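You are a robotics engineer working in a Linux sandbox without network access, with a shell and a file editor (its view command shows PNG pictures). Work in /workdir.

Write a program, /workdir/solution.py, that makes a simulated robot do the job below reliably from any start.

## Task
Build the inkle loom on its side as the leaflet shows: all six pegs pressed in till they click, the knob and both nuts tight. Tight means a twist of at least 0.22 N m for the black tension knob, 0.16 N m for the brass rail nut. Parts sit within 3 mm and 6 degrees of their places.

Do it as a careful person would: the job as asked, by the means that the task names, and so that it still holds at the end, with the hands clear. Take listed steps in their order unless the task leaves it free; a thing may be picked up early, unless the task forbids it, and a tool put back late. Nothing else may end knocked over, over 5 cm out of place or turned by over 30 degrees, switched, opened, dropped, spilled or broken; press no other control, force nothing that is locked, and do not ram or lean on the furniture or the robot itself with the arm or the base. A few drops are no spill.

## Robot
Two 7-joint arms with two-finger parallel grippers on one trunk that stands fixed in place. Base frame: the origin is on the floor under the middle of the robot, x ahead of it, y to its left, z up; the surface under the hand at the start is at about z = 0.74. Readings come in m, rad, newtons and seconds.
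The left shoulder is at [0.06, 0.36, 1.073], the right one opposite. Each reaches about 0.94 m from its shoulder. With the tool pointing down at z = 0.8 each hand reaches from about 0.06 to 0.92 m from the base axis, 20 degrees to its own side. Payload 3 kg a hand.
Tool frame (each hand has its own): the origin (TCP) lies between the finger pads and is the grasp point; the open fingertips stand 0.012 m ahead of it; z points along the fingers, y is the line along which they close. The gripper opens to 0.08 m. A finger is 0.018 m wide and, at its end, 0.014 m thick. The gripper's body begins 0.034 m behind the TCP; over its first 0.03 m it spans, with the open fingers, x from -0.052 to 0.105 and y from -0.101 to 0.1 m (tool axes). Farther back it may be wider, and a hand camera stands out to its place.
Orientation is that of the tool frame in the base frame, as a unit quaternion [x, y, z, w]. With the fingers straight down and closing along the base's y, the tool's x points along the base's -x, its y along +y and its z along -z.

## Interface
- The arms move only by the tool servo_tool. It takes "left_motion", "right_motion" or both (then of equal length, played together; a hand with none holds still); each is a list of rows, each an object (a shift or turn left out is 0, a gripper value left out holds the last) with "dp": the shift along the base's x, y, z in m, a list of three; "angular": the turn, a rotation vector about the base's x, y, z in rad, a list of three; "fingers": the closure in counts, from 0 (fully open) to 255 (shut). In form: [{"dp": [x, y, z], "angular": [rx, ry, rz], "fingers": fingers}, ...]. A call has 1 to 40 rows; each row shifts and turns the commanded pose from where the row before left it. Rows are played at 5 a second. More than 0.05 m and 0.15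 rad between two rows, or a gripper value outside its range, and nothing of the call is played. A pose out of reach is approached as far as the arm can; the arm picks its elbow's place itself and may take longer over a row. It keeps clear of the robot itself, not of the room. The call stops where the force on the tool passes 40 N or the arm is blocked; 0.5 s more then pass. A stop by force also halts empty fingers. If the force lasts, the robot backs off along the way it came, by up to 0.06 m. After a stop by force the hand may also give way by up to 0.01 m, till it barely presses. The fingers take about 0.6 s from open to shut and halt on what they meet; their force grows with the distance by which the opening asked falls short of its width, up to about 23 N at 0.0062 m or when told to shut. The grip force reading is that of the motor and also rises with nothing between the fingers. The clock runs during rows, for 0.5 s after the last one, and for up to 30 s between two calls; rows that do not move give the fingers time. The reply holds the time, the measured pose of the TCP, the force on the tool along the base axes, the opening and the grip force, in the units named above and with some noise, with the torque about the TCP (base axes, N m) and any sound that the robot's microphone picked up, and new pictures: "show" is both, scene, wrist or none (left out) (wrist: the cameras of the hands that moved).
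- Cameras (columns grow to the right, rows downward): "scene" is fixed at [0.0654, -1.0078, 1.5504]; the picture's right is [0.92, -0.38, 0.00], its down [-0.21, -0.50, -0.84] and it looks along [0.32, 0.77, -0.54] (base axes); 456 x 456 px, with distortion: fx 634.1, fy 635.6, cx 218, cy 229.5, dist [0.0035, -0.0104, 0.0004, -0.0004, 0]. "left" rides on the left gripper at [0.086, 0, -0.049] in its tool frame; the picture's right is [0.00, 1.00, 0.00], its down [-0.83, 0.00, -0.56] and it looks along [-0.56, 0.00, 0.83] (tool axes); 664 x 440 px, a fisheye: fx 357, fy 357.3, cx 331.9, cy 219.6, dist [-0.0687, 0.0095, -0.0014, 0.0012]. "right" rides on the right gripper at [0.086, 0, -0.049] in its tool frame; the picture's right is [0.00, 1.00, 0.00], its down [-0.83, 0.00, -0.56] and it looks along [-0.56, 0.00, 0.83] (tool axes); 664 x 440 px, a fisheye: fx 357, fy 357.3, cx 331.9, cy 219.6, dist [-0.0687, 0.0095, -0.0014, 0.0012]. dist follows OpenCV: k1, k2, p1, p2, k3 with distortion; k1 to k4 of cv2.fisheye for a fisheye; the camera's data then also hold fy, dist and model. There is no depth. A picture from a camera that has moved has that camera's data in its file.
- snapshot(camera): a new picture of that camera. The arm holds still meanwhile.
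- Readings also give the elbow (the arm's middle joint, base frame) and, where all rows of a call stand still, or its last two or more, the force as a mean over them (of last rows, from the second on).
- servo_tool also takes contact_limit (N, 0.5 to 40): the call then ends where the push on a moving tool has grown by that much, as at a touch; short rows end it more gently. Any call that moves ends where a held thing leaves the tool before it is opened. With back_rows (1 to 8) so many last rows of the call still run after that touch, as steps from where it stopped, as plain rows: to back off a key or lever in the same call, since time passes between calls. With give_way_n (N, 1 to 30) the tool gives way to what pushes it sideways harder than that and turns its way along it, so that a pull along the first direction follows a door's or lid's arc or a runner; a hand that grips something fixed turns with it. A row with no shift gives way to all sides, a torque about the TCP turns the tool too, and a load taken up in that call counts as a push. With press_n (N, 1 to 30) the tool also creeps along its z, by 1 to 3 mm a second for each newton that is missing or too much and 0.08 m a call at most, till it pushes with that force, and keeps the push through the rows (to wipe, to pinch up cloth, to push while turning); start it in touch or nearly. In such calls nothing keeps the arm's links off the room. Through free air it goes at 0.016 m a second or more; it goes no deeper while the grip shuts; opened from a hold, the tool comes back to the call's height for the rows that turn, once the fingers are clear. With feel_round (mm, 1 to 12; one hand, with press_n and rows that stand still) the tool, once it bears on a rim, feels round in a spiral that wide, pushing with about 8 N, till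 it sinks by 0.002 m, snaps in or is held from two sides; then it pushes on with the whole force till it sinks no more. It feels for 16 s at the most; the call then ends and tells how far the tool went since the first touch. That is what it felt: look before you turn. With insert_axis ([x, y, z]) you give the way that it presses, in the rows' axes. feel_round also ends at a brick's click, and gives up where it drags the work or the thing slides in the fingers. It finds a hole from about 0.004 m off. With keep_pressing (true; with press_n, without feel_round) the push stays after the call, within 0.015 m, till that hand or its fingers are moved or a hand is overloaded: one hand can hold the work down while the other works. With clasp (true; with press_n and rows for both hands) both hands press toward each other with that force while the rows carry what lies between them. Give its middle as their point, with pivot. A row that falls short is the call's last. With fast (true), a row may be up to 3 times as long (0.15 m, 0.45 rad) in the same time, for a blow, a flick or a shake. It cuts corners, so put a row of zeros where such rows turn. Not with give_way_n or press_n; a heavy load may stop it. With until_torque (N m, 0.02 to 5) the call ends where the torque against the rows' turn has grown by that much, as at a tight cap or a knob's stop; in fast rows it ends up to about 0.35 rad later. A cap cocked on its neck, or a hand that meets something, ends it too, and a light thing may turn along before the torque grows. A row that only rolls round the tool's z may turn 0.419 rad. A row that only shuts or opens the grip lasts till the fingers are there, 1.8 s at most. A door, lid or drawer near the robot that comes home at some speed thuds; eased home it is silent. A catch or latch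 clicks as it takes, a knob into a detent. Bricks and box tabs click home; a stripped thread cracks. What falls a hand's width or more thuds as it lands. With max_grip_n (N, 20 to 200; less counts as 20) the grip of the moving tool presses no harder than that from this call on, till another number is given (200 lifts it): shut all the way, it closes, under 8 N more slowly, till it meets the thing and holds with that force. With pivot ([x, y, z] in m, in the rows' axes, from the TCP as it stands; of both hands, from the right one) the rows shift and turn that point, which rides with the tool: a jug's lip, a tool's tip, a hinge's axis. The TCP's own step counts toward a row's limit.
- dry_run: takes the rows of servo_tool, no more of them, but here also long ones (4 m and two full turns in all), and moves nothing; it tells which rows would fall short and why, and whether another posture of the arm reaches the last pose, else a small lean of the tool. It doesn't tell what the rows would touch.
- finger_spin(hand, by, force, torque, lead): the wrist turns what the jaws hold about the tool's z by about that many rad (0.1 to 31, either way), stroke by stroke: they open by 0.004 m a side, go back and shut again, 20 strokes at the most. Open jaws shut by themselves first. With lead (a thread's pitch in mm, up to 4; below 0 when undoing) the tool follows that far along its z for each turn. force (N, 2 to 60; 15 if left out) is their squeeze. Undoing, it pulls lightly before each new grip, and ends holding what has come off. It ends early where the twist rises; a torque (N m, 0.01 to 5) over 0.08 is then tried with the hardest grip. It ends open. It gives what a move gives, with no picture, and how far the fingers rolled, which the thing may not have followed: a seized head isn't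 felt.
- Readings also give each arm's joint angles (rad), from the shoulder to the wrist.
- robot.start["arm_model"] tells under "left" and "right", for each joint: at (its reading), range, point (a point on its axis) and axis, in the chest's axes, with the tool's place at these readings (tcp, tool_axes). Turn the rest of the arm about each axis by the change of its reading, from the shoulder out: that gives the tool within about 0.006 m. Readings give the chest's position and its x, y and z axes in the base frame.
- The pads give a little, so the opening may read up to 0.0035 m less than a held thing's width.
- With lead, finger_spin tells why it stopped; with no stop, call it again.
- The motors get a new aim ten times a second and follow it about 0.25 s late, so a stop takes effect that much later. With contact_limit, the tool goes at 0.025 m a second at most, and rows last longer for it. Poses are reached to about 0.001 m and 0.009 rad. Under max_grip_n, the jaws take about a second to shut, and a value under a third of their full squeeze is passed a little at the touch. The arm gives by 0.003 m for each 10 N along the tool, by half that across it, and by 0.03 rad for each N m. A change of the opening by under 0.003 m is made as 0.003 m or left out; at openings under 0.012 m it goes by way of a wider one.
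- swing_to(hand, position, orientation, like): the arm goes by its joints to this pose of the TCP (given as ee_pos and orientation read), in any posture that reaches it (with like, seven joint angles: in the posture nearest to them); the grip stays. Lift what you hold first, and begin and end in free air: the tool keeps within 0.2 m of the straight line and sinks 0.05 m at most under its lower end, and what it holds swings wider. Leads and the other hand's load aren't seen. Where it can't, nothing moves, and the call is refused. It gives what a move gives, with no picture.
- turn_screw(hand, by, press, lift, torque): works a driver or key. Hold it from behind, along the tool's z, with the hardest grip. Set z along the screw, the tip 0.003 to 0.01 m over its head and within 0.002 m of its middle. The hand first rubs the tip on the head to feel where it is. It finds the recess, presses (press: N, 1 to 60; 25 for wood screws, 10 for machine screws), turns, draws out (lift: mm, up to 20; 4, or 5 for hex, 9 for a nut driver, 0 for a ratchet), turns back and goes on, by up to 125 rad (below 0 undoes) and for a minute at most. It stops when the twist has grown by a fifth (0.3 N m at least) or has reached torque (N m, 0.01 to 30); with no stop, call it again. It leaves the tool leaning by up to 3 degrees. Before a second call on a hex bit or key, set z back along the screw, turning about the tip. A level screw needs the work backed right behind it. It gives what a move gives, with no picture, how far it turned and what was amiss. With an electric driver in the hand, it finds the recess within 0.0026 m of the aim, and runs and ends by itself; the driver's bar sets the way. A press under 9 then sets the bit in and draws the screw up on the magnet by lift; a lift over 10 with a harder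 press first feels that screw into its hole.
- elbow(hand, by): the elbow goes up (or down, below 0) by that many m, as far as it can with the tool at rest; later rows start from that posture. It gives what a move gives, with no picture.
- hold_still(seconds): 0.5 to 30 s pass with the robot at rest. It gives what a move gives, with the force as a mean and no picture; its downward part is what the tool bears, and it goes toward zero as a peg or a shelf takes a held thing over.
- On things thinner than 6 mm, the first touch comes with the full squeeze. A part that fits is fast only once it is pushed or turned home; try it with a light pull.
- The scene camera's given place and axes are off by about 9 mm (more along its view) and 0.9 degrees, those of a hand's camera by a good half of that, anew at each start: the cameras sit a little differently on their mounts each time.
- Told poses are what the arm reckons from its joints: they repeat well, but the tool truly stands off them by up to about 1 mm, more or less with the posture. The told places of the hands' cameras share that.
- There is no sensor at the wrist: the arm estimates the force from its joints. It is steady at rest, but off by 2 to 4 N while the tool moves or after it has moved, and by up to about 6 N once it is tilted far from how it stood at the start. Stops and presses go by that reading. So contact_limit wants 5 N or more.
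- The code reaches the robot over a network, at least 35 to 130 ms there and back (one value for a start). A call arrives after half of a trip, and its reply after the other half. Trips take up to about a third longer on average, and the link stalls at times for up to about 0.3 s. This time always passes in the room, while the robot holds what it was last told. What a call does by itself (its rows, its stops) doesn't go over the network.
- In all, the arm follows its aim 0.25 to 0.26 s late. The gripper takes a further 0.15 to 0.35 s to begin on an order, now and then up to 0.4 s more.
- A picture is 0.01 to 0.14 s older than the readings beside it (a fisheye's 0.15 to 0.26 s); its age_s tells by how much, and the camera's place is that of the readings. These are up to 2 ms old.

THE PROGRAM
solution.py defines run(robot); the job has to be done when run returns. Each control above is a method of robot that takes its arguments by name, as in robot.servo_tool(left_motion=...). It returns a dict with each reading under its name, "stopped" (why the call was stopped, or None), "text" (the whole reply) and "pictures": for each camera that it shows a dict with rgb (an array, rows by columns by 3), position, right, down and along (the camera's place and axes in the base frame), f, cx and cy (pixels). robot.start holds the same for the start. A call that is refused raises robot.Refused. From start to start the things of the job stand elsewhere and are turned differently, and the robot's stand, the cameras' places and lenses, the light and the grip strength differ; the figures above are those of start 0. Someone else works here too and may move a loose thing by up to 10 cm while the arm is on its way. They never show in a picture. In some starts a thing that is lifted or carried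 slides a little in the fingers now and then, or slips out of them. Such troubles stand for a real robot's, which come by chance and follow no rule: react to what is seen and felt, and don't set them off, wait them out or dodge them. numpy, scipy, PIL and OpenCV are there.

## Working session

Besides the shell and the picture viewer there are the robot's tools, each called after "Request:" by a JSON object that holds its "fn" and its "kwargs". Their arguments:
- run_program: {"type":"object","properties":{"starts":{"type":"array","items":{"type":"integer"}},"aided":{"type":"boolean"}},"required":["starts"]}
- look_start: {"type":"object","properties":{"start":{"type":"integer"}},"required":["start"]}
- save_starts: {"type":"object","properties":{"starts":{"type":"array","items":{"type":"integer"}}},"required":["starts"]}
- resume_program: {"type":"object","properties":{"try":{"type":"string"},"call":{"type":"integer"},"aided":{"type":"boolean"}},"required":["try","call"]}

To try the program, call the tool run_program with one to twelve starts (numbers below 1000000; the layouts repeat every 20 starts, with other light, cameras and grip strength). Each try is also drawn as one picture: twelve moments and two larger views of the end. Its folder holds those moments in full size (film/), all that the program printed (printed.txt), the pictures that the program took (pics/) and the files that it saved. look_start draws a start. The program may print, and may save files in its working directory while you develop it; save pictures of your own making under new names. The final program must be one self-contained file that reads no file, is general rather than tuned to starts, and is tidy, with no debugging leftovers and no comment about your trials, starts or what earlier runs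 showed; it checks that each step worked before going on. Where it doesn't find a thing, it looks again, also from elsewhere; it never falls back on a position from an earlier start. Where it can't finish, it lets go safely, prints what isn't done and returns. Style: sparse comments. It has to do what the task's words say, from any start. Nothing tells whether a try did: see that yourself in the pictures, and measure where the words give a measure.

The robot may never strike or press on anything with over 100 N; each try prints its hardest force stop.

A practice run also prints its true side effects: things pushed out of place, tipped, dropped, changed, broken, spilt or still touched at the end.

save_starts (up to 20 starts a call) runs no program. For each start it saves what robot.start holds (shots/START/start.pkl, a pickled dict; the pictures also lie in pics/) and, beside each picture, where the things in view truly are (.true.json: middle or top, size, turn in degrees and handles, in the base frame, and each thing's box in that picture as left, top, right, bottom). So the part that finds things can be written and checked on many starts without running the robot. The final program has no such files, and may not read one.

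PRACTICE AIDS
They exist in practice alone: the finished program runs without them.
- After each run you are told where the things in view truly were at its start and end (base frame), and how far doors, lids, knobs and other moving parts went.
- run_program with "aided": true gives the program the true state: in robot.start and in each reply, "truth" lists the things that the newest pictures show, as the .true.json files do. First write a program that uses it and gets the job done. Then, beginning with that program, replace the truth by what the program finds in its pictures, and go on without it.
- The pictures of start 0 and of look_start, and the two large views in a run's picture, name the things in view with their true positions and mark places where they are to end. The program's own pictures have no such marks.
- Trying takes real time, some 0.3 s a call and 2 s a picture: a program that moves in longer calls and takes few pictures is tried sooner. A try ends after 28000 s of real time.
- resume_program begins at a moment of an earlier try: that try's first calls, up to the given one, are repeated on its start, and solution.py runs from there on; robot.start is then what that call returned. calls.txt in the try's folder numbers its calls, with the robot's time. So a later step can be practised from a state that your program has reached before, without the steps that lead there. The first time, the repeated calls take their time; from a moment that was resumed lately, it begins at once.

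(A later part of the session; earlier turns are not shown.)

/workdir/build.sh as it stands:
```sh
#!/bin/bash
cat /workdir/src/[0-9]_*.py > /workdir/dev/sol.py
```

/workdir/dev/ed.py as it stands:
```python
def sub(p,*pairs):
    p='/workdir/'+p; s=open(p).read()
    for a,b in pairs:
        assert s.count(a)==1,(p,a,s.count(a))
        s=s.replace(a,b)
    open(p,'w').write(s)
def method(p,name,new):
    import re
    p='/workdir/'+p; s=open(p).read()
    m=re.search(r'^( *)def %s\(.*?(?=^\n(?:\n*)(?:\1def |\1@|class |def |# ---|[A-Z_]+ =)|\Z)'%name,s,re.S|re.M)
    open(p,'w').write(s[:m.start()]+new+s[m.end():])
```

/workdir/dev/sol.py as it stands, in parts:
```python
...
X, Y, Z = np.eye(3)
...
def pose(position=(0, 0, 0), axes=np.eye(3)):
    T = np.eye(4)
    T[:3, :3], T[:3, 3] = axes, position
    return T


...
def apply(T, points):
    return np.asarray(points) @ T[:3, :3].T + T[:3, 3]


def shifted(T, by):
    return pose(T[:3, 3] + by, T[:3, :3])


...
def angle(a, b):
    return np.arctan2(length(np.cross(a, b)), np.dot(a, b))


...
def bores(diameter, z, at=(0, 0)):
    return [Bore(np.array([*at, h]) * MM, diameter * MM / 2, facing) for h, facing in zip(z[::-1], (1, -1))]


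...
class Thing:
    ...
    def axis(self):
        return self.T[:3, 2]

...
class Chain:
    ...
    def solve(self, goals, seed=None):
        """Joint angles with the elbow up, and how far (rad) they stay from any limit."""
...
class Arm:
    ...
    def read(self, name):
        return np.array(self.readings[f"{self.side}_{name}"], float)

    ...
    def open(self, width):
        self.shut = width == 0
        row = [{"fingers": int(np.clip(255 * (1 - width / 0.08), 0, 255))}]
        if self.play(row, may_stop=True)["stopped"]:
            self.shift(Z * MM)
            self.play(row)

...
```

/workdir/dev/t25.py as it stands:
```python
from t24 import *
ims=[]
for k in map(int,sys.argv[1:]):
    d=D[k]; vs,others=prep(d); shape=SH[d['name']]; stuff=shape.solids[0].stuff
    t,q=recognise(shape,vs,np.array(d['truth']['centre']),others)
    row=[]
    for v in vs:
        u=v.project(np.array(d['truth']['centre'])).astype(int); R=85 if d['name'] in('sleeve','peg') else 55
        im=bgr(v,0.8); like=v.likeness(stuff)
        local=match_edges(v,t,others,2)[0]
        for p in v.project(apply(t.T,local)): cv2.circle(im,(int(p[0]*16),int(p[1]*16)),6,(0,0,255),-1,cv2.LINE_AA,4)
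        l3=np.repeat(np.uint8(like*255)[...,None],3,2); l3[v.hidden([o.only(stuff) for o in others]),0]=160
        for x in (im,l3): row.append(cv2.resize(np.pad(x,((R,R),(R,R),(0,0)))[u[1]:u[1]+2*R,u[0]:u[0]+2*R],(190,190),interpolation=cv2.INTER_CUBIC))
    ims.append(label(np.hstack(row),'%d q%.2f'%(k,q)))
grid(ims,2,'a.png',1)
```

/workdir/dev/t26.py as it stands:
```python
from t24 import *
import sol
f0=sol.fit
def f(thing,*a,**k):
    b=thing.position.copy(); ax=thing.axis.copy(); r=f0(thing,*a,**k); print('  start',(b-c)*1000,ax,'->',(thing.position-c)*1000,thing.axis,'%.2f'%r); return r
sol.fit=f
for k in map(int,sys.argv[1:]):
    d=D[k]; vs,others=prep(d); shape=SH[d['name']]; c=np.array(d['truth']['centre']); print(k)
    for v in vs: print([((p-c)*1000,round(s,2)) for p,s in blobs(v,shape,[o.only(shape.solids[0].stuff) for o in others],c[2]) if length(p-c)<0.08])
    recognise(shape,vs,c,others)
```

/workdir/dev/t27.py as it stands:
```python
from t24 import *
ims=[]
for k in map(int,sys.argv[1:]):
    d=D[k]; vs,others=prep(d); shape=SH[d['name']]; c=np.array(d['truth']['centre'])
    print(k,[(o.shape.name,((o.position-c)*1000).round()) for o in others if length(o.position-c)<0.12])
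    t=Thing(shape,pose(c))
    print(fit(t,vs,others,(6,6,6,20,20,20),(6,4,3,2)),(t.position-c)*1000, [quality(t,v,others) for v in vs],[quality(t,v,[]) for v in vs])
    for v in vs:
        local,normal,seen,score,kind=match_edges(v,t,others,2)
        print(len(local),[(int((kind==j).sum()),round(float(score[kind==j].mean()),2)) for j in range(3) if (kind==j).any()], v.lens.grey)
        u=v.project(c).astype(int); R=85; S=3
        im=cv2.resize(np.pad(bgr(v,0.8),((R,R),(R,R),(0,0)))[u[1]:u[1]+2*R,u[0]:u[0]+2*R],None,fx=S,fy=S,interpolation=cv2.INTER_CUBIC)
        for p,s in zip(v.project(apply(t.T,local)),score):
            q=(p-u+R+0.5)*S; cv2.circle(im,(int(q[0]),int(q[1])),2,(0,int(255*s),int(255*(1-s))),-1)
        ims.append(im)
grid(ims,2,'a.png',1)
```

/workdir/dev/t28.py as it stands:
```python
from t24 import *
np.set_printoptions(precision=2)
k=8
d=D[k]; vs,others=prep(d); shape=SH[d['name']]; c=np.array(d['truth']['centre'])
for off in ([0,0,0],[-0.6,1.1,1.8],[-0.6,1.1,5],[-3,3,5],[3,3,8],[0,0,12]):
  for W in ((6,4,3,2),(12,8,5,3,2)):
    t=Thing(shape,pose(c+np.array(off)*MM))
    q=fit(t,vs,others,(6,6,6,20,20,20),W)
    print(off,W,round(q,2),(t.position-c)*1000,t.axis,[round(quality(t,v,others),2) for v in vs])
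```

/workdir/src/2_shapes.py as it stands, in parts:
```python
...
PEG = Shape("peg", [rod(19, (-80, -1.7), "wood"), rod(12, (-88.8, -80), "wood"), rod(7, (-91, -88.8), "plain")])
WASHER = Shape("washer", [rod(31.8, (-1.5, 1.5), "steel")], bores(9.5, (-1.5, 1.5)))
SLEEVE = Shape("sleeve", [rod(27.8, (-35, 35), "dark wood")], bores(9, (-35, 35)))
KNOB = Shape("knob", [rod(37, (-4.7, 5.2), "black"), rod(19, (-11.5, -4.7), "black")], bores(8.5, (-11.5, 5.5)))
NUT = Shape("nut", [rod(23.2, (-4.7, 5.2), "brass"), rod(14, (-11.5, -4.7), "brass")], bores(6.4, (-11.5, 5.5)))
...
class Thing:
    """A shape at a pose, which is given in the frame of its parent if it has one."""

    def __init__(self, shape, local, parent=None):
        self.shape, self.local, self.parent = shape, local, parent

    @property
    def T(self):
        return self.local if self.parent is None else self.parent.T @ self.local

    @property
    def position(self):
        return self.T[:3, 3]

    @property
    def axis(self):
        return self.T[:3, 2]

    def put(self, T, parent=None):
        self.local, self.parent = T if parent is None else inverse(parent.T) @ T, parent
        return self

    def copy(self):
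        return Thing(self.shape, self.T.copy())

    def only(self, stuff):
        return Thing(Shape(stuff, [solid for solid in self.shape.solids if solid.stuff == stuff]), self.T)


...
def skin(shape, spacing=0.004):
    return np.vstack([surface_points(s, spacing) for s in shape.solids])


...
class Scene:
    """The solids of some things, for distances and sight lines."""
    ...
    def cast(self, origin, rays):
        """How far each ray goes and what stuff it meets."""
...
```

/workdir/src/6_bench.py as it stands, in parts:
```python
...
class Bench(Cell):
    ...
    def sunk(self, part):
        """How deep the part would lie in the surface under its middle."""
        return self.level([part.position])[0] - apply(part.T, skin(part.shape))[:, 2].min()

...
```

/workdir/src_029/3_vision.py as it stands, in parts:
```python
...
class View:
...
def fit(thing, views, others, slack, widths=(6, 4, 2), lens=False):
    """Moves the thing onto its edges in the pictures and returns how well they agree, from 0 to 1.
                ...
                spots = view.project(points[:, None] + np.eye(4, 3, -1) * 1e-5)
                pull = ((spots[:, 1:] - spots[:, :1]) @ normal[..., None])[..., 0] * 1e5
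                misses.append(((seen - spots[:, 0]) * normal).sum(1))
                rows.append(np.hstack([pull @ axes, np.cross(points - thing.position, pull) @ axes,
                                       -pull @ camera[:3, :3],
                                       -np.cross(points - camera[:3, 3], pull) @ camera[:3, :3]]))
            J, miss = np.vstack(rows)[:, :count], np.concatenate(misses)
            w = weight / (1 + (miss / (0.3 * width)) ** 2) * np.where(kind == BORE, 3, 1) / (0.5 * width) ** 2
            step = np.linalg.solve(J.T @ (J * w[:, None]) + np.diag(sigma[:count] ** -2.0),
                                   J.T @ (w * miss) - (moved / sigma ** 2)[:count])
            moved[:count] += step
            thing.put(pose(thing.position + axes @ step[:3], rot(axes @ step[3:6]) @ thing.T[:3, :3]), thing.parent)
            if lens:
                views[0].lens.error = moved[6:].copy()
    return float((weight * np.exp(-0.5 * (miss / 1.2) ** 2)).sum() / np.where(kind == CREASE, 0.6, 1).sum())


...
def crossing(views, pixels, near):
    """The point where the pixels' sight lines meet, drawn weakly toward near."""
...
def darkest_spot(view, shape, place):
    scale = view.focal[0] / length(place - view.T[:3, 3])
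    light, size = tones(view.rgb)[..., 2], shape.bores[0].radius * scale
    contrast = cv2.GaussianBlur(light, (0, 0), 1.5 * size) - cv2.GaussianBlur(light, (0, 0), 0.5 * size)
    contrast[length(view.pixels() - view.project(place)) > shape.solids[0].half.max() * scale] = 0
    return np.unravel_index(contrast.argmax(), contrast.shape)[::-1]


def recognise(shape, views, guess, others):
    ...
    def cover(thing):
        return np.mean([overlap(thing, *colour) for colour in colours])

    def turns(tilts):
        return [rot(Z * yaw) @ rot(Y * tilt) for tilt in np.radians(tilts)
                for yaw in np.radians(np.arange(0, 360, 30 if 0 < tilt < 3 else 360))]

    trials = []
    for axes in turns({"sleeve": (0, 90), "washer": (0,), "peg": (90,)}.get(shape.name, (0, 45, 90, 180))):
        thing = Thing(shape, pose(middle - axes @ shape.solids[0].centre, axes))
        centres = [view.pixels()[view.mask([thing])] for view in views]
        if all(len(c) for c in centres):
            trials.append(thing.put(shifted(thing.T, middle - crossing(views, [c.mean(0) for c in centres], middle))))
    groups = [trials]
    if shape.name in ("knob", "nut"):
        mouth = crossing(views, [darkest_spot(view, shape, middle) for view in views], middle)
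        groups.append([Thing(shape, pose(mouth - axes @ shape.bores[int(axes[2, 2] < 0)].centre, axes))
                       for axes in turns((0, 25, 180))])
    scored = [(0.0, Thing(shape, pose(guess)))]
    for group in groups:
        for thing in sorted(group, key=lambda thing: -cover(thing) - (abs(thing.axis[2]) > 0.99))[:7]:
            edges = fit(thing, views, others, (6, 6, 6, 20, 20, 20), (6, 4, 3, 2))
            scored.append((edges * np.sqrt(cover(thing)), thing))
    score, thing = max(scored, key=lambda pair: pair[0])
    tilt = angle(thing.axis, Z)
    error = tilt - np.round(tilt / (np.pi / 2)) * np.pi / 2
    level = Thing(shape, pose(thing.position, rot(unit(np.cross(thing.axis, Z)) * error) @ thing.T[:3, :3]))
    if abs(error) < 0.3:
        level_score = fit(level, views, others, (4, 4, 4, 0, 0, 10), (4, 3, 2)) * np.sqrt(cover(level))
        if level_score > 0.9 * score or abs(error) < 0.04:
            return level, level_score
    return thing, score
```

```bash
cd /workdir/dev; cat > e1.py <<'E'
from ed import *
sub('src/3_vision.py',
("""            step = np.linalg.solve(J.T @ (J * w[:, None]) + np.diag(sigma[:count] ** -2.0),
                                   J.T @ (w * miss) - (moved / sigma ** 2)[:count])
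""","""            spin = np.zeros(count)
            spin[3:6] = thing.axis @ axes * 1e4 * thing.shape.solids[0].round
            step = np.linalg.solve(J.T @ (J * w[:, None]) + np.diag(sigma[:count] ** -2.0) + np.outer(spin, spin),
                                   J.T @ (w * miss) - (moved / sigma ** 2)[:count])
"""))
E
python3 e1.py; ../build.sh; python3 t28.py; python3 t24.py
```

```text
[0, 0, 0] (6, 4, 3, 2) 0.77 [-0.36  0.6  -0.3 ] [-0.   -0.01  1.  ] [0.75, 0.8]
[0, 0, 0] (12, 8, 5, 3, 2) 0.77 [-0.36  0.59 -0.3 ] [-0.   -0.01  1.  ] [0.75, 0.8]
[-0.6, 1.1, 1.8] (6, 4, 3, 2) 0.77 [-0.36  0.6  -0.3 ] [-0.   -0.01  1.  ] [0.75, 0.8]
[-0.6, 1.1, 1.8] (12, 8, 5, 3, 2) 0.77 [-0.36  0.6  -0.3 ] [-0.   -0.01  1.  ] [0.75, 0.8]
[-0.6, 1.1, 5] (6, 4, 3, 2) 0.61 [-0.43  0.45  1.35] [-0.01  0.    1.  ] [0.63, 0.6]
[-0.6, 1.1, 5] (12, 8, 5, 3, 2) 0.77 [-0.36  0.59 -0.3 ] [-0.   -0.01  1.  ] [0.75, 0.8]
[-3, 3, 5] (6, 4, 3, 2) 0.7 [-0.38  0.54  0.06] [-0.01  0.    1.  ] [0.78, 0.71]
[-3, 3, 5] (12, 8, 5, 3, 2) 0.77 [-0.36  0.6  -0.3 ] [-0.   -0.01  1.  ] [0.75, 0.8]
[3, 3, 8] (6, 4, 3, 2) 0.31 [0.43 2.09 7.51] [0.04 0.05 1.  ] [0.19, 0.44]
[3, 3, 8] (12, 8, 5, 3, 2) 0.59 [-0.44  0.49  2.23] [-0.  0.  1.] [0.6, 0.58]
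[0, 0, 12] (6, 4, 3, 2) 0.42 [-0.44  0.51 11.  ] [ 0. -0.  1.] [0.41, 0.44]
[0, 0, 12] (12, 8, 5, 3, 2) 0.46 [-0.43  0.57  6.44] [ 0.   -0.01  1.  ] [0.45, 0.48]
16 25:17:42,43 sleeve q0.37 [-0.1  0.3  6.4] tilt 0/0
32 25:24:43,44 peg q0.12 [-16.8  12.1  29.9] tilt 86/90
40 25:25:100,101 nut q0.34 [ 6.6 -3.7 -6.6] tilt 0/0
54 25:31:45,46 peg q0.11 [-21.8  -0.6  -0.1] tilt 90/90
56 25:9:72,73 peg q0.18 [-6.7 -1.4  0.9] tilt 90/113
57 25:9:110,111 peg q0.12 [-3.4  0.8  6.3] tilt 90/90
84 27:24:42,43 sleeve q0.32 [-0.9  0.7  3.6] tilt 90/90
101 27:28:47,48 knob q0.30 [ 1.2 -0.2  0.6] tilt 0/0
110 27:31:41,42 sleeve q0.24 [-0.8 -3.1  6.8] tilt 0/0
136 29:1004:41,42 sleeve q0.29 [-5.   2.   7.1] tilt 90/90
144 29:1008:64,65 knob q0.31 [-0.8  1.   0.5] tilt 0/0
166 29:1014:44,45 peg q0.17 [ 1.9  1.  -1.4] tilt 90/43
202 31:108:132,133 peg q0.15 [0.6 1.4 2.7] tilt 90/90
212 32:113:53,54 knob q0.17 [  5.3   1.4 -10. ] tilt 35/27
214 32:113:68,69 knob q0.21 [ 11.8  -1.6 -30.4] tilt 24/154
215 32:113:77,78 knob q0.14 [-2.5  2.8  5. ] tilt 90/90
240 32:117:48,49 sleeve q0.36 [-0.7 -0.5  5.6] tilt 0/0
246 32:118:53,54 knob q0.24 [ 13.5  10.4 -15.3] tilt 25/29
268 32:122:47,48 sleeve q0.09 [ 6.3 -1.4  8.3] tilt 90/0
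('knob', 0) 55 min 0.42 mean 0.54
('knob', 45) 3 min 0.43 mean 0.50
('knob', 180) 1 min 0.43 mean 0.43
('nut', 0) 90 min 0.62 mean 0.77
('nut', 45) 8 min 0.49 mean 0.69
('nut', 90) 7 min 0.42 mean 0.59
('nut', 180) 7 min 0.60 mean 0.68
('peg', 90) 8 min 0.46 mean 0.54
('sleeve', 0) 37 min 0.55 mean 0.70
('washer', 0) 44 min 0.48 mean 0.56
('washer', 45) 1 min 0.54 mean 0.54
```

```bash
cd /workdir/dev; python3 t25.py 16 110 240 268 84 136 57 202 212 246
```

```text
(no output)
```

View /workdir/dev/a.png

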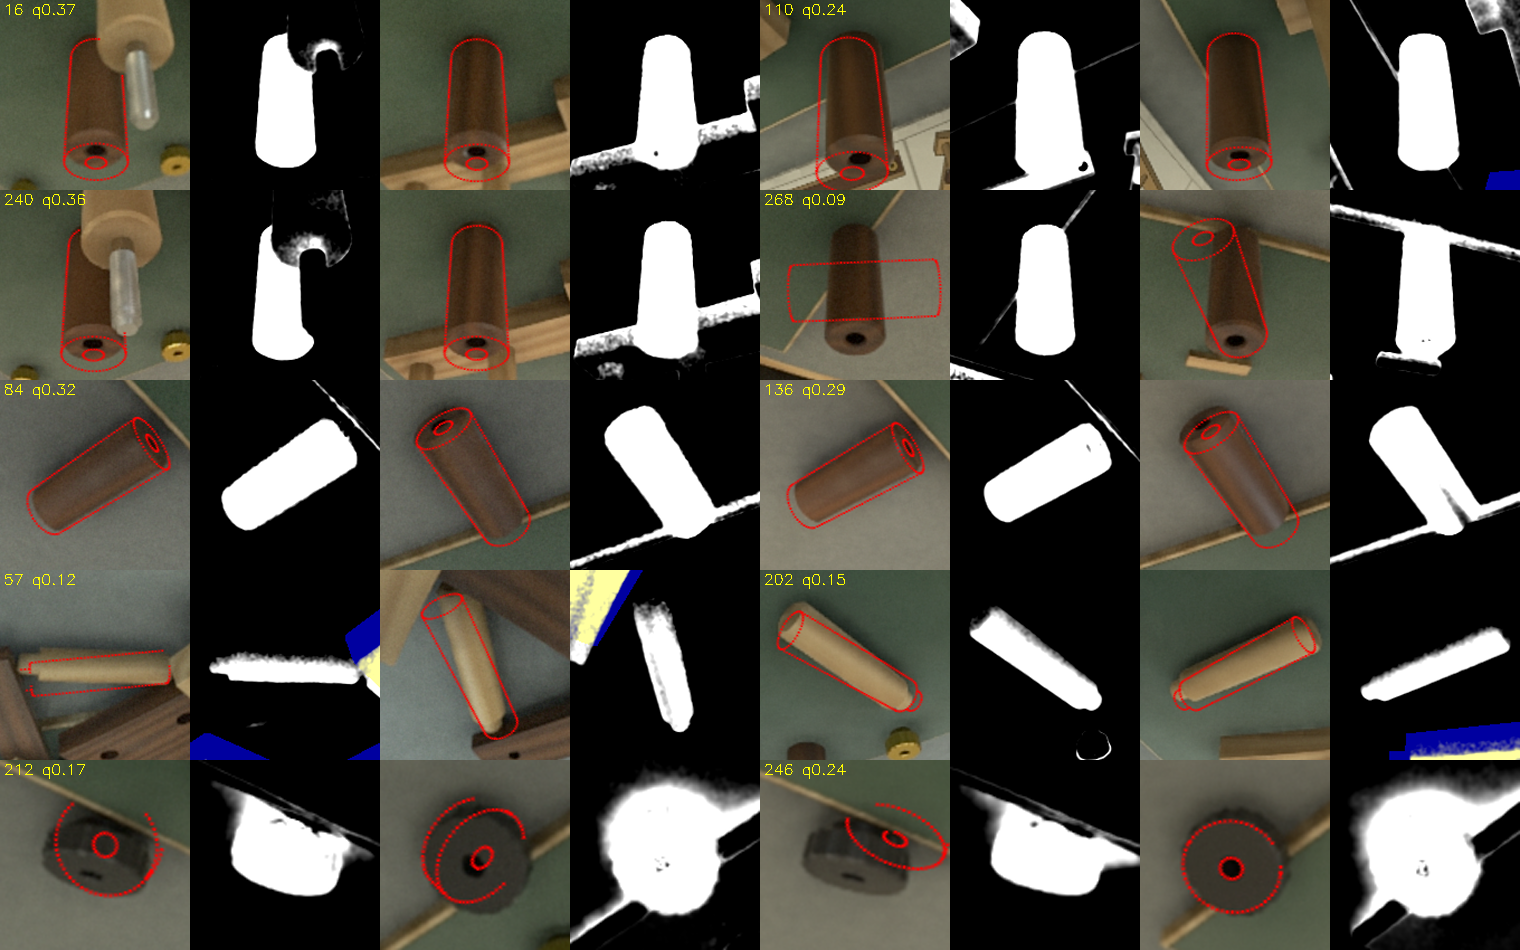

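```bash
cd /workdir/dev; cat > e1.py <<'E'
from ed import *
sub('src/3_vision.py',
("""                for yaw in np.radians(np.arange(0, 360, 30 if 0 < tilt < 3 else 360))]

    trials = []
    for axes in turns({"sleeve": (0, 90), "washer": (0,), "peg": (90,)}.get(shape.name, (0, 45, 90, 180))):
""","""                for yaw in np.radians(np.arange(0, 360, 360 if tilt % np.pi == 0 else 15 if is_long else 30))]

    trials, is_long = [], shape in (PEG, SLEEVE)
    for axes in turns({SLEEVE: (0, 90), WASHER: (0,), PEG: (45, 70, 90, 120)}.get(shape, (0, 30, 50, 90, 180))):
"""),
("""    groups = [trials]
    if shape.name in ("knob", "nut"):
""","""    ground = middle[2] + 0.02 - Scene(others).cast(middle + 0.02 * Z, -Z[None])[0][0]
    groups = [trials, [Thing(shape, shifted(thing.T, Z * (ground - thing.bottom))) for thing in trials]]
    if shape in (KNOB, NUT):
"""),
("""            edges = fit(thing, views, others, (6, 6, 6, 20, 20, 20), (6, 4, 3, 2))
""","""            edges = fit(thing, views, others, (6, 6, 6, 20, 20, 20), (12, 12, 8, 5, 3, 2) if is_long else (6, 4, 3, 2))
"""))
sub('src/2_shapes.py',
("""    def put(self, T, parent=None):""","""    @property
    def bottom(self):
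        return apply(self.T, skin(self.shape))[:, 2].min()

    def put(self, T, parent=None):"""))
sub('src/6_bench.py',("apply(part.T, skin(part.shape))[:, 2].min()","part.bottom"))
E
python3 e1.py; ../build.sh; time python3 t24.py
```

```text
14 25:15:48,49 peg q0.58 [ 8.1  3.6 -2.4] tilt 78/102
32 25:24:43,44 peg q0.26 [-12.2  -3.   15.2] tilt 44/90
54 25:31:45,46 peg q0.23 [-24.6   9.2  -0.3] tilt 59/90
56 25:9:72,73 peg q0.27 [-3.4  4.8  7.6] tilt 49/113
101 27:28:47,48 knob q0.30 [ 1.2 -0.2  0.6] tilt 0/0
144 29:1008:64,65 knob q0.31 [-0.8  1.   0.5] tilt 0/0
212 32:113:53,54 knob q0.17 [  5.3   1.4 -10. ] tilt 35/27
214 32:113:68,69 knob q0.21 [ 11.8  -1.6 -30.4] tilt 24/154
226 32:114:103,104 nut q0.46 [-0.1 -2.5 -2.8] tilt 0/90
246 32:118:53,54 knob q0.24 [ 13.5  10.4 -15.3] tilt 25/29
271 32:122:145,146 nut q0.55 [ 1.2 -0.6 -1.7] tilt 39/90
('knob', 0) 55 min 0.42 mean 0.54
('knob', 45) 3 min 0.54 mean 0.56
('knob', 90) 1 min 0.37 mean 0.37
('knob', 180) 1 min 0.43 mean 0.43
('nut', 0) 91 min 0.57 mean 0.77
('nut', 45) 8 min 0.48 mean 0.69
('nut', 90) 5 min 0.53 mean 0.61
('nut', 180) 7 min 0.60 mean 0.68
('peg', 45) 1 min 0.52 mean 0.52
('peg', 90) 9 min 0.47 mean 0.54
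('sleeve', 0) 41 min 0.63 mean 0.70
('sleeve', 90) 2 min 0.54 mean 0.54
('washer', 0) 44 min 0.48 mean 0.56
('washer', 45) 1 min 0.54 mean 0.54
real	1m44.708s
user	3m13.882s
sys	0m4.468s
```

```bash
cd /workdir/dev; python3 t25.py 14 226 271 120 219 101 144 215 56 32; python3 t26.py 226 271 14
```

```text
226
[(array([ 1. , -3.6,  0. ]), np.float64(0.85))]
[(array([ 0.2, -0.4,  0. ]), np.float64(0.82))]
  start [-0.7 -1.7  2.3] [0. 0. 1.] -> [-0.2 -2.4  0.6] [0.1 0.  1. ] 0.52
  start [-0.7 -1.7  1.5] [ 0.  0. -1.] -> [-0.4 -2.4  0.3] [-0.  0. -1.] 0.48
  start [ 0.4 -1.   3.1] [0.7 0.4 0.6] -> [ 0.7 -1.4  1.7] [0.7 0.4 0.6] 0.45
  start [ 0.1 -1.6  3.3] [0.5 0.  0.9] -> [ 0.2 -2.   1.9] [0.4 0.2 0.9] 0.44
  start [-2.  -1.8  1.8] [-1.  0.  0.] -> [-1.6 -2.5  0.4] [-1.   0.1  0.1] 0.49
  start [-0.7 -0.9  3.3] [0.3 0.4 0.9] -> [-0.1 -1.1  1.3] [0.2 0.4 0.9] 0.48
  start [-0.1 -1.2  3.3] [0.4 0.2 0.9] -> [-0.1 -1.8  2. ] [0.4 0.3 0.9] 0.44
  start [-0.7 -1.7 -1.3] [0. 0. 1.] -> [-0.1 -2.8 -0.2] [-0.2 -0.   1. ] 0.54
  start [-0.7 -1.7 -7.6] [ 0.  0. -1.] -> [-2.6  0.8 -7.1] [-0.1  0.2 -1. ] 0.23
  start [ 0.3 -2.9 -1.2] [ 0.5 -0.9  0. ] -> [-0.3 -3.6  0.1] [ 0.3 -1.   0. ] 0.50
  start [-0.7 -1.3  0.6] [-0.4  0.2  0.9] -> [ 0.  -2.2 -0.1] [-0.4  0.5  0.8] 0.48
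  start [-0.8 -2.1  0.6] [-0.4 -0.3  0.9] -> [ 0.1 -2.6 -0. ] [-0.4 -0.   0.9] 0.52
  start [-1.1 -1.   0.6] [-0.2  0.4  0.9] -> [-0.1 -2.1  0.1] [-0.4  0.5  0.8] 0.48
  start [ 0.1 -1.6  0.6] [0.5 0.  0.9] -> [ 0.2 -1.8  1.9] [0.4 0.1 0.9] 0.43
  start [  7.8  -1.4 -14.4] [0. 0. 1.] -> [  7.   -0.  -13.4] [-0.3 -0.1  0.9] 0.22
  start [  7.8  -1.4 -20.4] [ 0.  0. -1.] -> [  4.5  -0.7 -18.9] [-0.1 -0.1 -1. ] 0.26
  start [  7.8   0.9 -13.9] [-0.  -0.4  0.9] -> [  5.1   1.4 -12.7] [ 0.1 -0.5  0.9] 0.20
  start [  6.6   0.6 -13.9] [ 0.2 -0.4  0.9] -> [  5.    1.9 -11.4] [ 0.4 -0.3  0.9] 0.22
  start [  9.8  -0.2 -13.9] [-0.4 -0.2  0.9] -> [  7.6   0.1 -12.7] [-0.6 -0.1  0.8] 0.23
  start [ 10.1  -1.4 -13.9] [-0.4  0.   0.9] -> [  7.9   0.1 -12.6] [-0.6 -0.1  0.8] 0.24
  start [  9.    0.6 -13.9] [-0.2 -0.4  0.9] -> [  7.1   0.2 -13.1] [-0.5 -0.1  0.9] 0.24
  start [-0.1 -2.8 -0.2] [-0. -0.  1.] -> [-0.1 -2.5  0.2] [-0.  0.  1.] 0.51
271
[(array([ 1.5, -1.8,  0. ]), np.float64(0.87))]
[(array([0.4, 0.8, 0. ]), np.float64(0.82))]
  start [-0.1 -0.2  1.9] [0. 0. 1.] -> [ 0.1 -1.2 -0.2] [-0.1  0.   1. ] 0.55
  start [-0.1 -0.1  1.3] [ 0.  0. -1.] -> [ 0.4 -0.9 -0.1] [-0.1  0.  -1. ] 0.54
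  start [-1.  -1.1  3.2] [-0.4 -0.7  0.6] -> [-0.2 -1.9  0.8] [-0.5 -0.4  0.8] 0.59
  start [-1.3 -0.3  1.6] [-1.  0.  0.] -> [-0.3 -0.7 -0.5] [-1.   0.1  0.2] 0.52
  start [0.5 0.3 3. ] [0.4 0.2 0.9] -> [ 1.  -0.4  1.7] [0.4 0.2 0.9] 0.48
  start [ 0.7 -0.2  2.9] [0.5 0.  0.9] -> [ 1.1 -0.4  1.9] [0.5 0.1 0.9] 0.47
  start [1.  0.5 2.9] [0.7 0.4 0.6] -> [ 1.2 -0.3  1.6] [0.7 0.5 0.5] 0.51
  start [-0.1 -0.2 -1.2] [0. 0. 1.] -> [ 0.1 -1.2 -0.2] [-0.2  0.   1. ] 0.56
  start [-0.1 -0.1 -7.5] [ 0.  0. -1.] -> [-0.4 -0.1 -4.5] [ 0.1 -0.  -1. ] 0.26
  start [ 0.7 -0.2  0.7] [0.5 0.  0.9] -> [ 1.3 -0.3  1.5] [0.5 0.1 0.9] 0.45
  start [0.5 0.3 0.7] [0.4 0.2 0.9] -> [ 1.  -0.4  0.5] [0.4 0.4 0.8] 0.53
  start [-0.5  0.5  0.7] [-0.2  0.4  0.9] -> [ 0.2 -0.1  0.5] [-0.2  0.5  0.8] 0.47
  start [-0.2 -0.5  0.7] [-0.4 -0.3  0.9] -> [ 0.9 -1.3 -0.5] [-0.3 -0.1  0.9] 0.55
  start [-0.1  0.1  0.7] [-0.4  0.2  0.9] -> [ 0.2 -0.1  0.5] [-0.3  0.5  0.8] 0.49
  start [  7.9   0.4 -15.7] [0. 0. 1.] -> [  7.8  -1.3 -15. ] [-0.2  0.3  0.9] 0.25
  start [  7.9   0.4 -21.7] [ 0.  0. -1.] -> [  8.    0.8 -20.4] [ 0.2  0.  -1. ] 0.30
  start [  9.1   2.4 -15.2] [-0.2 -0.4  0.9] -> [  8.2   2.3 -13.5] [-0.5 -0.2  0.9] 0.31
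  start [  7.9   2.7 -15.2] [-0.  -0.4  0.9] -> [  7.9   2.3 -13.7] [-0.4 -0.2  0.9] 0.28
  start [  6.8   2.4 -15.2] [ 0.2 -0.4  0.9] -> [  5.2   3.4 -12.9] [ 0.2 -0.4  0.9] 0.24
  start [  9.9   1.5 -15.2] [-0.4 -0.2  0.9] -> [  8.1   2.2 -13.6] [-0.5 -0.2  0.9] 0.30
  start [ 10.2   0.4 -15.2] [-0.4  0.   0.9] -> [  8.9  -2.1 -13.8] [-0.5  0.4  0.8] 0.28
14
[(array([ 2. , -2.6,  0. ]), np.float64(0.91))]
[(array([-2.4, -0.8,  0. ]), np.float64(0.6))]
  start [-34.  -19.3  17.6] [-0.8 -0.5  0.3] -> [-41.6 -21.9   9.4] [-0.9 -0.4  0.2] 0.53
  start [38.1 22.3  3.2] [0.9 0.5 0. ] -> [39.6 19.8 -9.7] [ 0.9  0.4 -0.2] 0.62
  start [-37.6 -20.9   4.5] [-0.9 -0.5  0. ] -> [-41.6 -21.9   9.2] [-0.9 -0.4  0.2] 0.52
  start [-34.5 -11.1  14.8] [-0.9 -0.2  0.3] -> [-31.6 -16.7   6.9] [-0.9 -0.4  0.2] 0.66
  start [29.3 31.8  4.3] [0.7 0.7 0. ] -> [39.6 19.8 -9.6] [ 0.9  0.4 -0.2] 0.62
  start [ 41.1   9.5 -23.8] [ 0.8  0.2 -0.5] -> [ 47.3  23.5 -11.8] [ 0.9  0.4 -0.2] 0.54
  start [-32.9 -29.2   5.8] [-0.7 -0.7  0. ] -> [-41.6 -22.    9.2] [-0.9 -0.4  0.2] 0.52
  start [-34.  -19.3  17.2] [-0.8 -0.5  0.3] -> [-41.5 -21.8   9.3] [-0.9 -0.4  0.2] 0.54
  start [-34.5 -11.1  17.2] [-0.9 -0.2  0.3] -> [-31.6 -16.7   6.9] [-0.9 -0.4  0.2] 0.66
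  start [38.1 22.3 -9.6] [0.9 0.5 0. ] -> [37.3 18.5 -9.4] [ 0.9  0.4 -0.2] 0.58
  start [ 35.2  19.9 -11.7] [ 0.8  0.4 -0.5] -> [ 36.8  22.4 -13.4] [ 0.8  0.5 -0.4] 0.12
  start [-37.6 -20.9  -9.6] [-0.9 -0.5  0. ] -> [-32.9 -15.9  -3.8] [-0.9 -0.4  0. ] 0.34
  start [25.3 28.6 17.2] [0.7 0.7 0.3] -> [34.  25.7 -1.9] [ 0.8  0.6 -0.1] 0.39
  start [34.  20.4 17.2] [0.8 0.5 0.3] -> [38.1 18.8  3.7] [0.9 0.5 0. ] 0.26
  start [-31.6 -16.7   6.9] [-0.9 -0.5  0. ] -> [-30.1 -16.    5.3] [-0.9 -0.5  0. ] 0.34
```

View /workdir/dev/a.png

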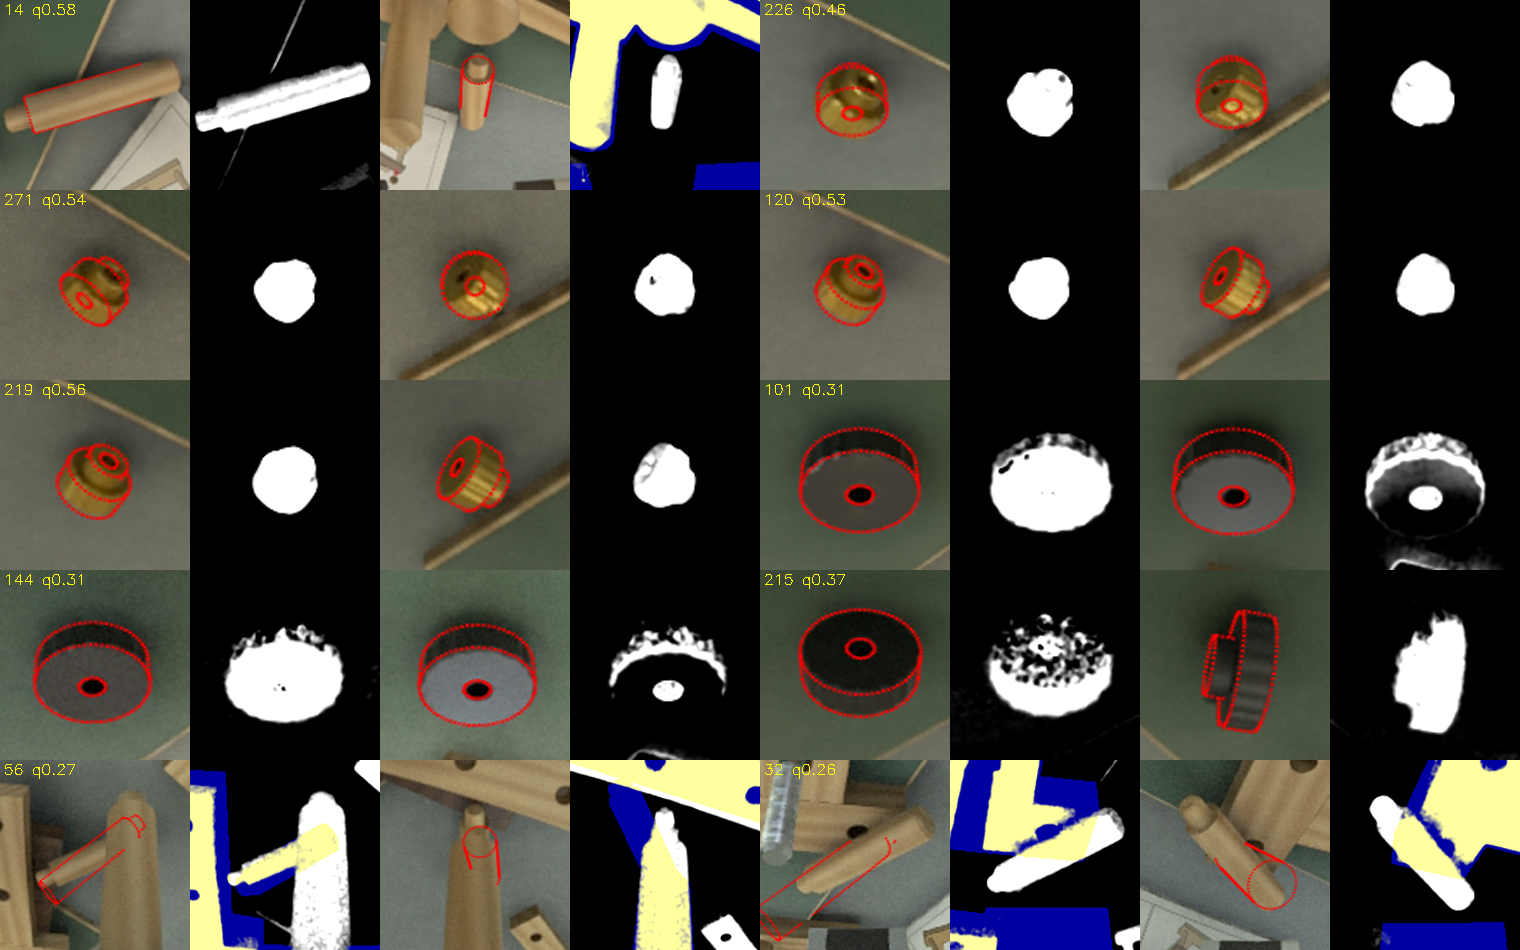

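```bash
cd /workdir/dev; cat > e1.py <<'E'
from ed import *
s=open('/workdir/src/3_vision.py').read()
a=s.index("    ground = middle[2]"); b=s.index("    tilt = angle(thing.axis, Z)")
s=s[:a]+'''    ground = middle[2] + 0.02 - Scene(others).cast(middle + 0.02 * Z, -Z[None])[0][0]
    trials += [Thing(shape, shifted(thing.T, Z * (ground - thing.bottom))) for thing in trials]
    if shape in (KNOB, NUT):
        mouth = crossing(views, [darkest_spot(view, shape, middle) for view in views], middle)
        trials += [Thing(shape, pose(mouth - axes @ shape.bores[int(axes[2, 2] < 0)].centre, axes))
                   for axes in turns((0, 25, 180))]

    def refine(thing, widths, slack=(6, 6, 6, 20, 20, 20)):
        return fit(thing, views, others, slack, widths) * np.sqrt(cover(thing))

    trials = sorted(trials, key=lambda thing: -cover(thing) - (abs(thing.axis[2]) > 0.99))[:16 if is_long else 60]
    trials = sorted(trials, key=lambda thing: -refine(thing, (12, 12, 6) if is_long else (6, 3)))[:6]
    score, thing = max([(refine(thing, (6, 4, 3, 2)), thing) for thing in trials], key=lambda pair: pair[0],
                       default=(0.0, Thing(shape, pose(guess))))
'''+s[b:]
s=s.replace("fit(level, views, others, (4, 4, 4, 0, 0, 10), (4, 3, 2)) * np.sqrt(cover(level))","refine(level, (4, 3, 2), (4, 4, 4, 0, 0, 10))")
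open('/workdir/src/3_vision.py','w').write(s)
E
python3 e1.py; ../build.sh; time python3 t24.py
```

```text
14 25:15:48,49 peg q0.58 [ 8.1  3.6 -2.4] tilt 78/102
32 25:24:43,44 peg q0.26 [-8.1  6.6 10.1] tilt 65/90
54 25:31:45,46 peg q0.21 [-20.7  -5.9  20.6] tilt 122/90
56 25:9:72,73 peg q0.27 [-3.4  4.9  7.1] tilt 49/113
101 27:28:47,48 knob q0.30 [ 1.2 -0.2  0.6] tilt 0/0
144 29:1008:64,65 knob q0.31 [-0.8  1.   0.5] tilt 0/0
199 31:108:59,60 peg q0.57 [10.1 -0.9 -0.2] tilt 90/90
212 32:113:53,54 knob q0.17 [ 4.6  2.7 -7.8] tilt 35/27
214 32:113:68,69 knob q0.21 [ 11.8  -2.4 -30.4] tilt 22/154
246 32:118:53,54 knob q0.24 [ 13.5  10.5 -15.2] tilt 25/29
('knob', 0) 55 min 0.41 mean 0.54
('knob', 45) 3 min 0.54 mean 0.56
('knob', 90) 1 min 0.37 mean 0.37
('knob', 180) 1 min 0.43 mean 0.43
('nut', 0) 91 min 0.57 mean 0.76
('nut', 45) 8 min 0.49 mean 0.69
('nut', 90) 7 min 0.53 mean 0.61
('nut', 180) 7 min 0.60 mean 0.68
('peg', 45) 1 min 0.52 mean 0.52
('peg', 90) 8 min 0.46 mean 0.53
('sleeve', 0) 41 min 0.63 mean 0.70
('sleeve', 90) 2 min 0.52 mean 0.52
('washer', 0) 44 min 0.48 mean 0.56
('washer', 45) 1 min 0.54 mean 0.54
real	2m14.905s
user	4m12.128s
sys	0m4.273s
```

```bash
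cd /workdir/dev; python3 t26.py 199 | tail -24; python3 t27.py 199 >/dev/null; python3 t25.py 199 212 246 214
```

```text
[(array([2.9, 3.2, 0. ]), np.float64(0.94))]
  start [45.   0.9  1.7] [1. 0. 0.] -> [45.3 -3.8 -0.2] [ 1.  -0.1 -0. ] 0.61
  start [-42.   1.   2.] [-1.  0.  0.] -> [-43.9   3.7  -0.2] [-1.   0.1 -0. ] 0.54
  start [45.   0.9 -1.4] [1. 0. 0.] -> [45.3 -3.8 -0.2] [ 1.  -0.1 -0. ] 0.61
  start [-42.    1.   -1.4] [-1.  0.  0.] -> [-43.7   3.7  -0.3] [-1.   0.1 -0. ] 0.54
  start [-41.3  11.1   4. ] [-1.   0.3  0. ] -> [-43.9   4.1   0.3] [-1.   0.1  0. ] 0.53
  start [ 42.9 -11.5   3.4] [ 1.  -0.3  0. ] -> [45.3 -4.  -0.1] [ 1.  -0.1  0. ] 0.61
  start [ 42.9 -11.5  -1.4] [ 1.  -0.3  0. ] -> [45.3 -4.  -0.3] [ 1.  -0.1 -0. ] 0.61
  start [-41.3  11.1  -1.4] [-1.   0.3  0. ] -> [-44.3   3.9  -0.3] [-1.   0.1 -0. ] 0.53
  start [-36.7  10.8  18. ] [-0.9  0.2  0.3] -> [-34.6   5.7   6.4] [-1.   0.1  0.2] 0.46
  start [40.   0.5 16.1] [0.9 0.  0.3] -> [45.2 -3.8  0.3] [ 1.  -0.1  0. ] 0.61
  start [ 37.5 -10.5  17.3] [ 0.9 -0.2  0.3] -> [44.7 -3.9  0.3] [ 1.  -0.1  0. ] 0.58
  start [-35.1  -7.6  13.9] [-0.9 -0.2  0.3] -> [-34.9  -4.2   6.7] [-1.  -0.1  0.2] 0.26
  start [-37.3   2.   15.8] [-0.9  0.   0.3] -> [-35.3   3.2   0.2] [-1.   0.1  0. ] 0.60
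  start [ 39.5  -9.2 -20.6] [ 0.8 -0.2 -0.5] -> [ 43.2  -9.  -13.8] [ 0.9 -0.2 -0.3] 0.32
  start [ 32.2 -20.6  19. ] [ 0.8 -0.5  0.3] -> [ 37.  -17.7  13.1] [ 0.9 -0.4  0.3] 0.29
  start [-39.6   0.4 -21.4] [-0.9  0.  -0.5] -> [-41.2  -2.1 -14.1] [-0.9 -0.1 -0.3] 0.40
  start [45.3 -4.  -0.1] [ 1.  -0.1  0. ] -> [45.8 -4.  -0.2] [ 1.  -0.1 -0. ] 0.63
  start [45.3 -4.  -0.3] [ 1.  -0.1 -0. ] -> [45.8 -3.9 -0.2] [ 1.  -0.1 -0. ] 0.63
  start [45.3 -3.8 -0.2] [ 1.  -0.1 -0. ] -> [45.8 -3.9 -0.2] [ 1.  -0.1 -0. ] 0.63
  start [45.2 -3.8  0.3] [ 1.  -0.1  0. ] -> [45.8 -3.9 -0.2] [ 1.  -0.1 -0. ] 0.63
  start [45.3 -3.8 -0.2] [ 1.  -0.1 -0. ] -> [45.8 -3.9 -0.2] [ 1.  -0.1 -0. ] 0.63
  start [44.7 -3.9  0.3] [ 1.  -0.1  0. ] -> [45.7 -3.9 -0.2] [ 1.  -0.1 -0. ] 0.62
  start [45.8 -3.9 -0.2] [ 1.  -0.1 -0. ] -> [46.1 -4.  -0.1] [ 1.  -0.1 -0. ] 0.64
```

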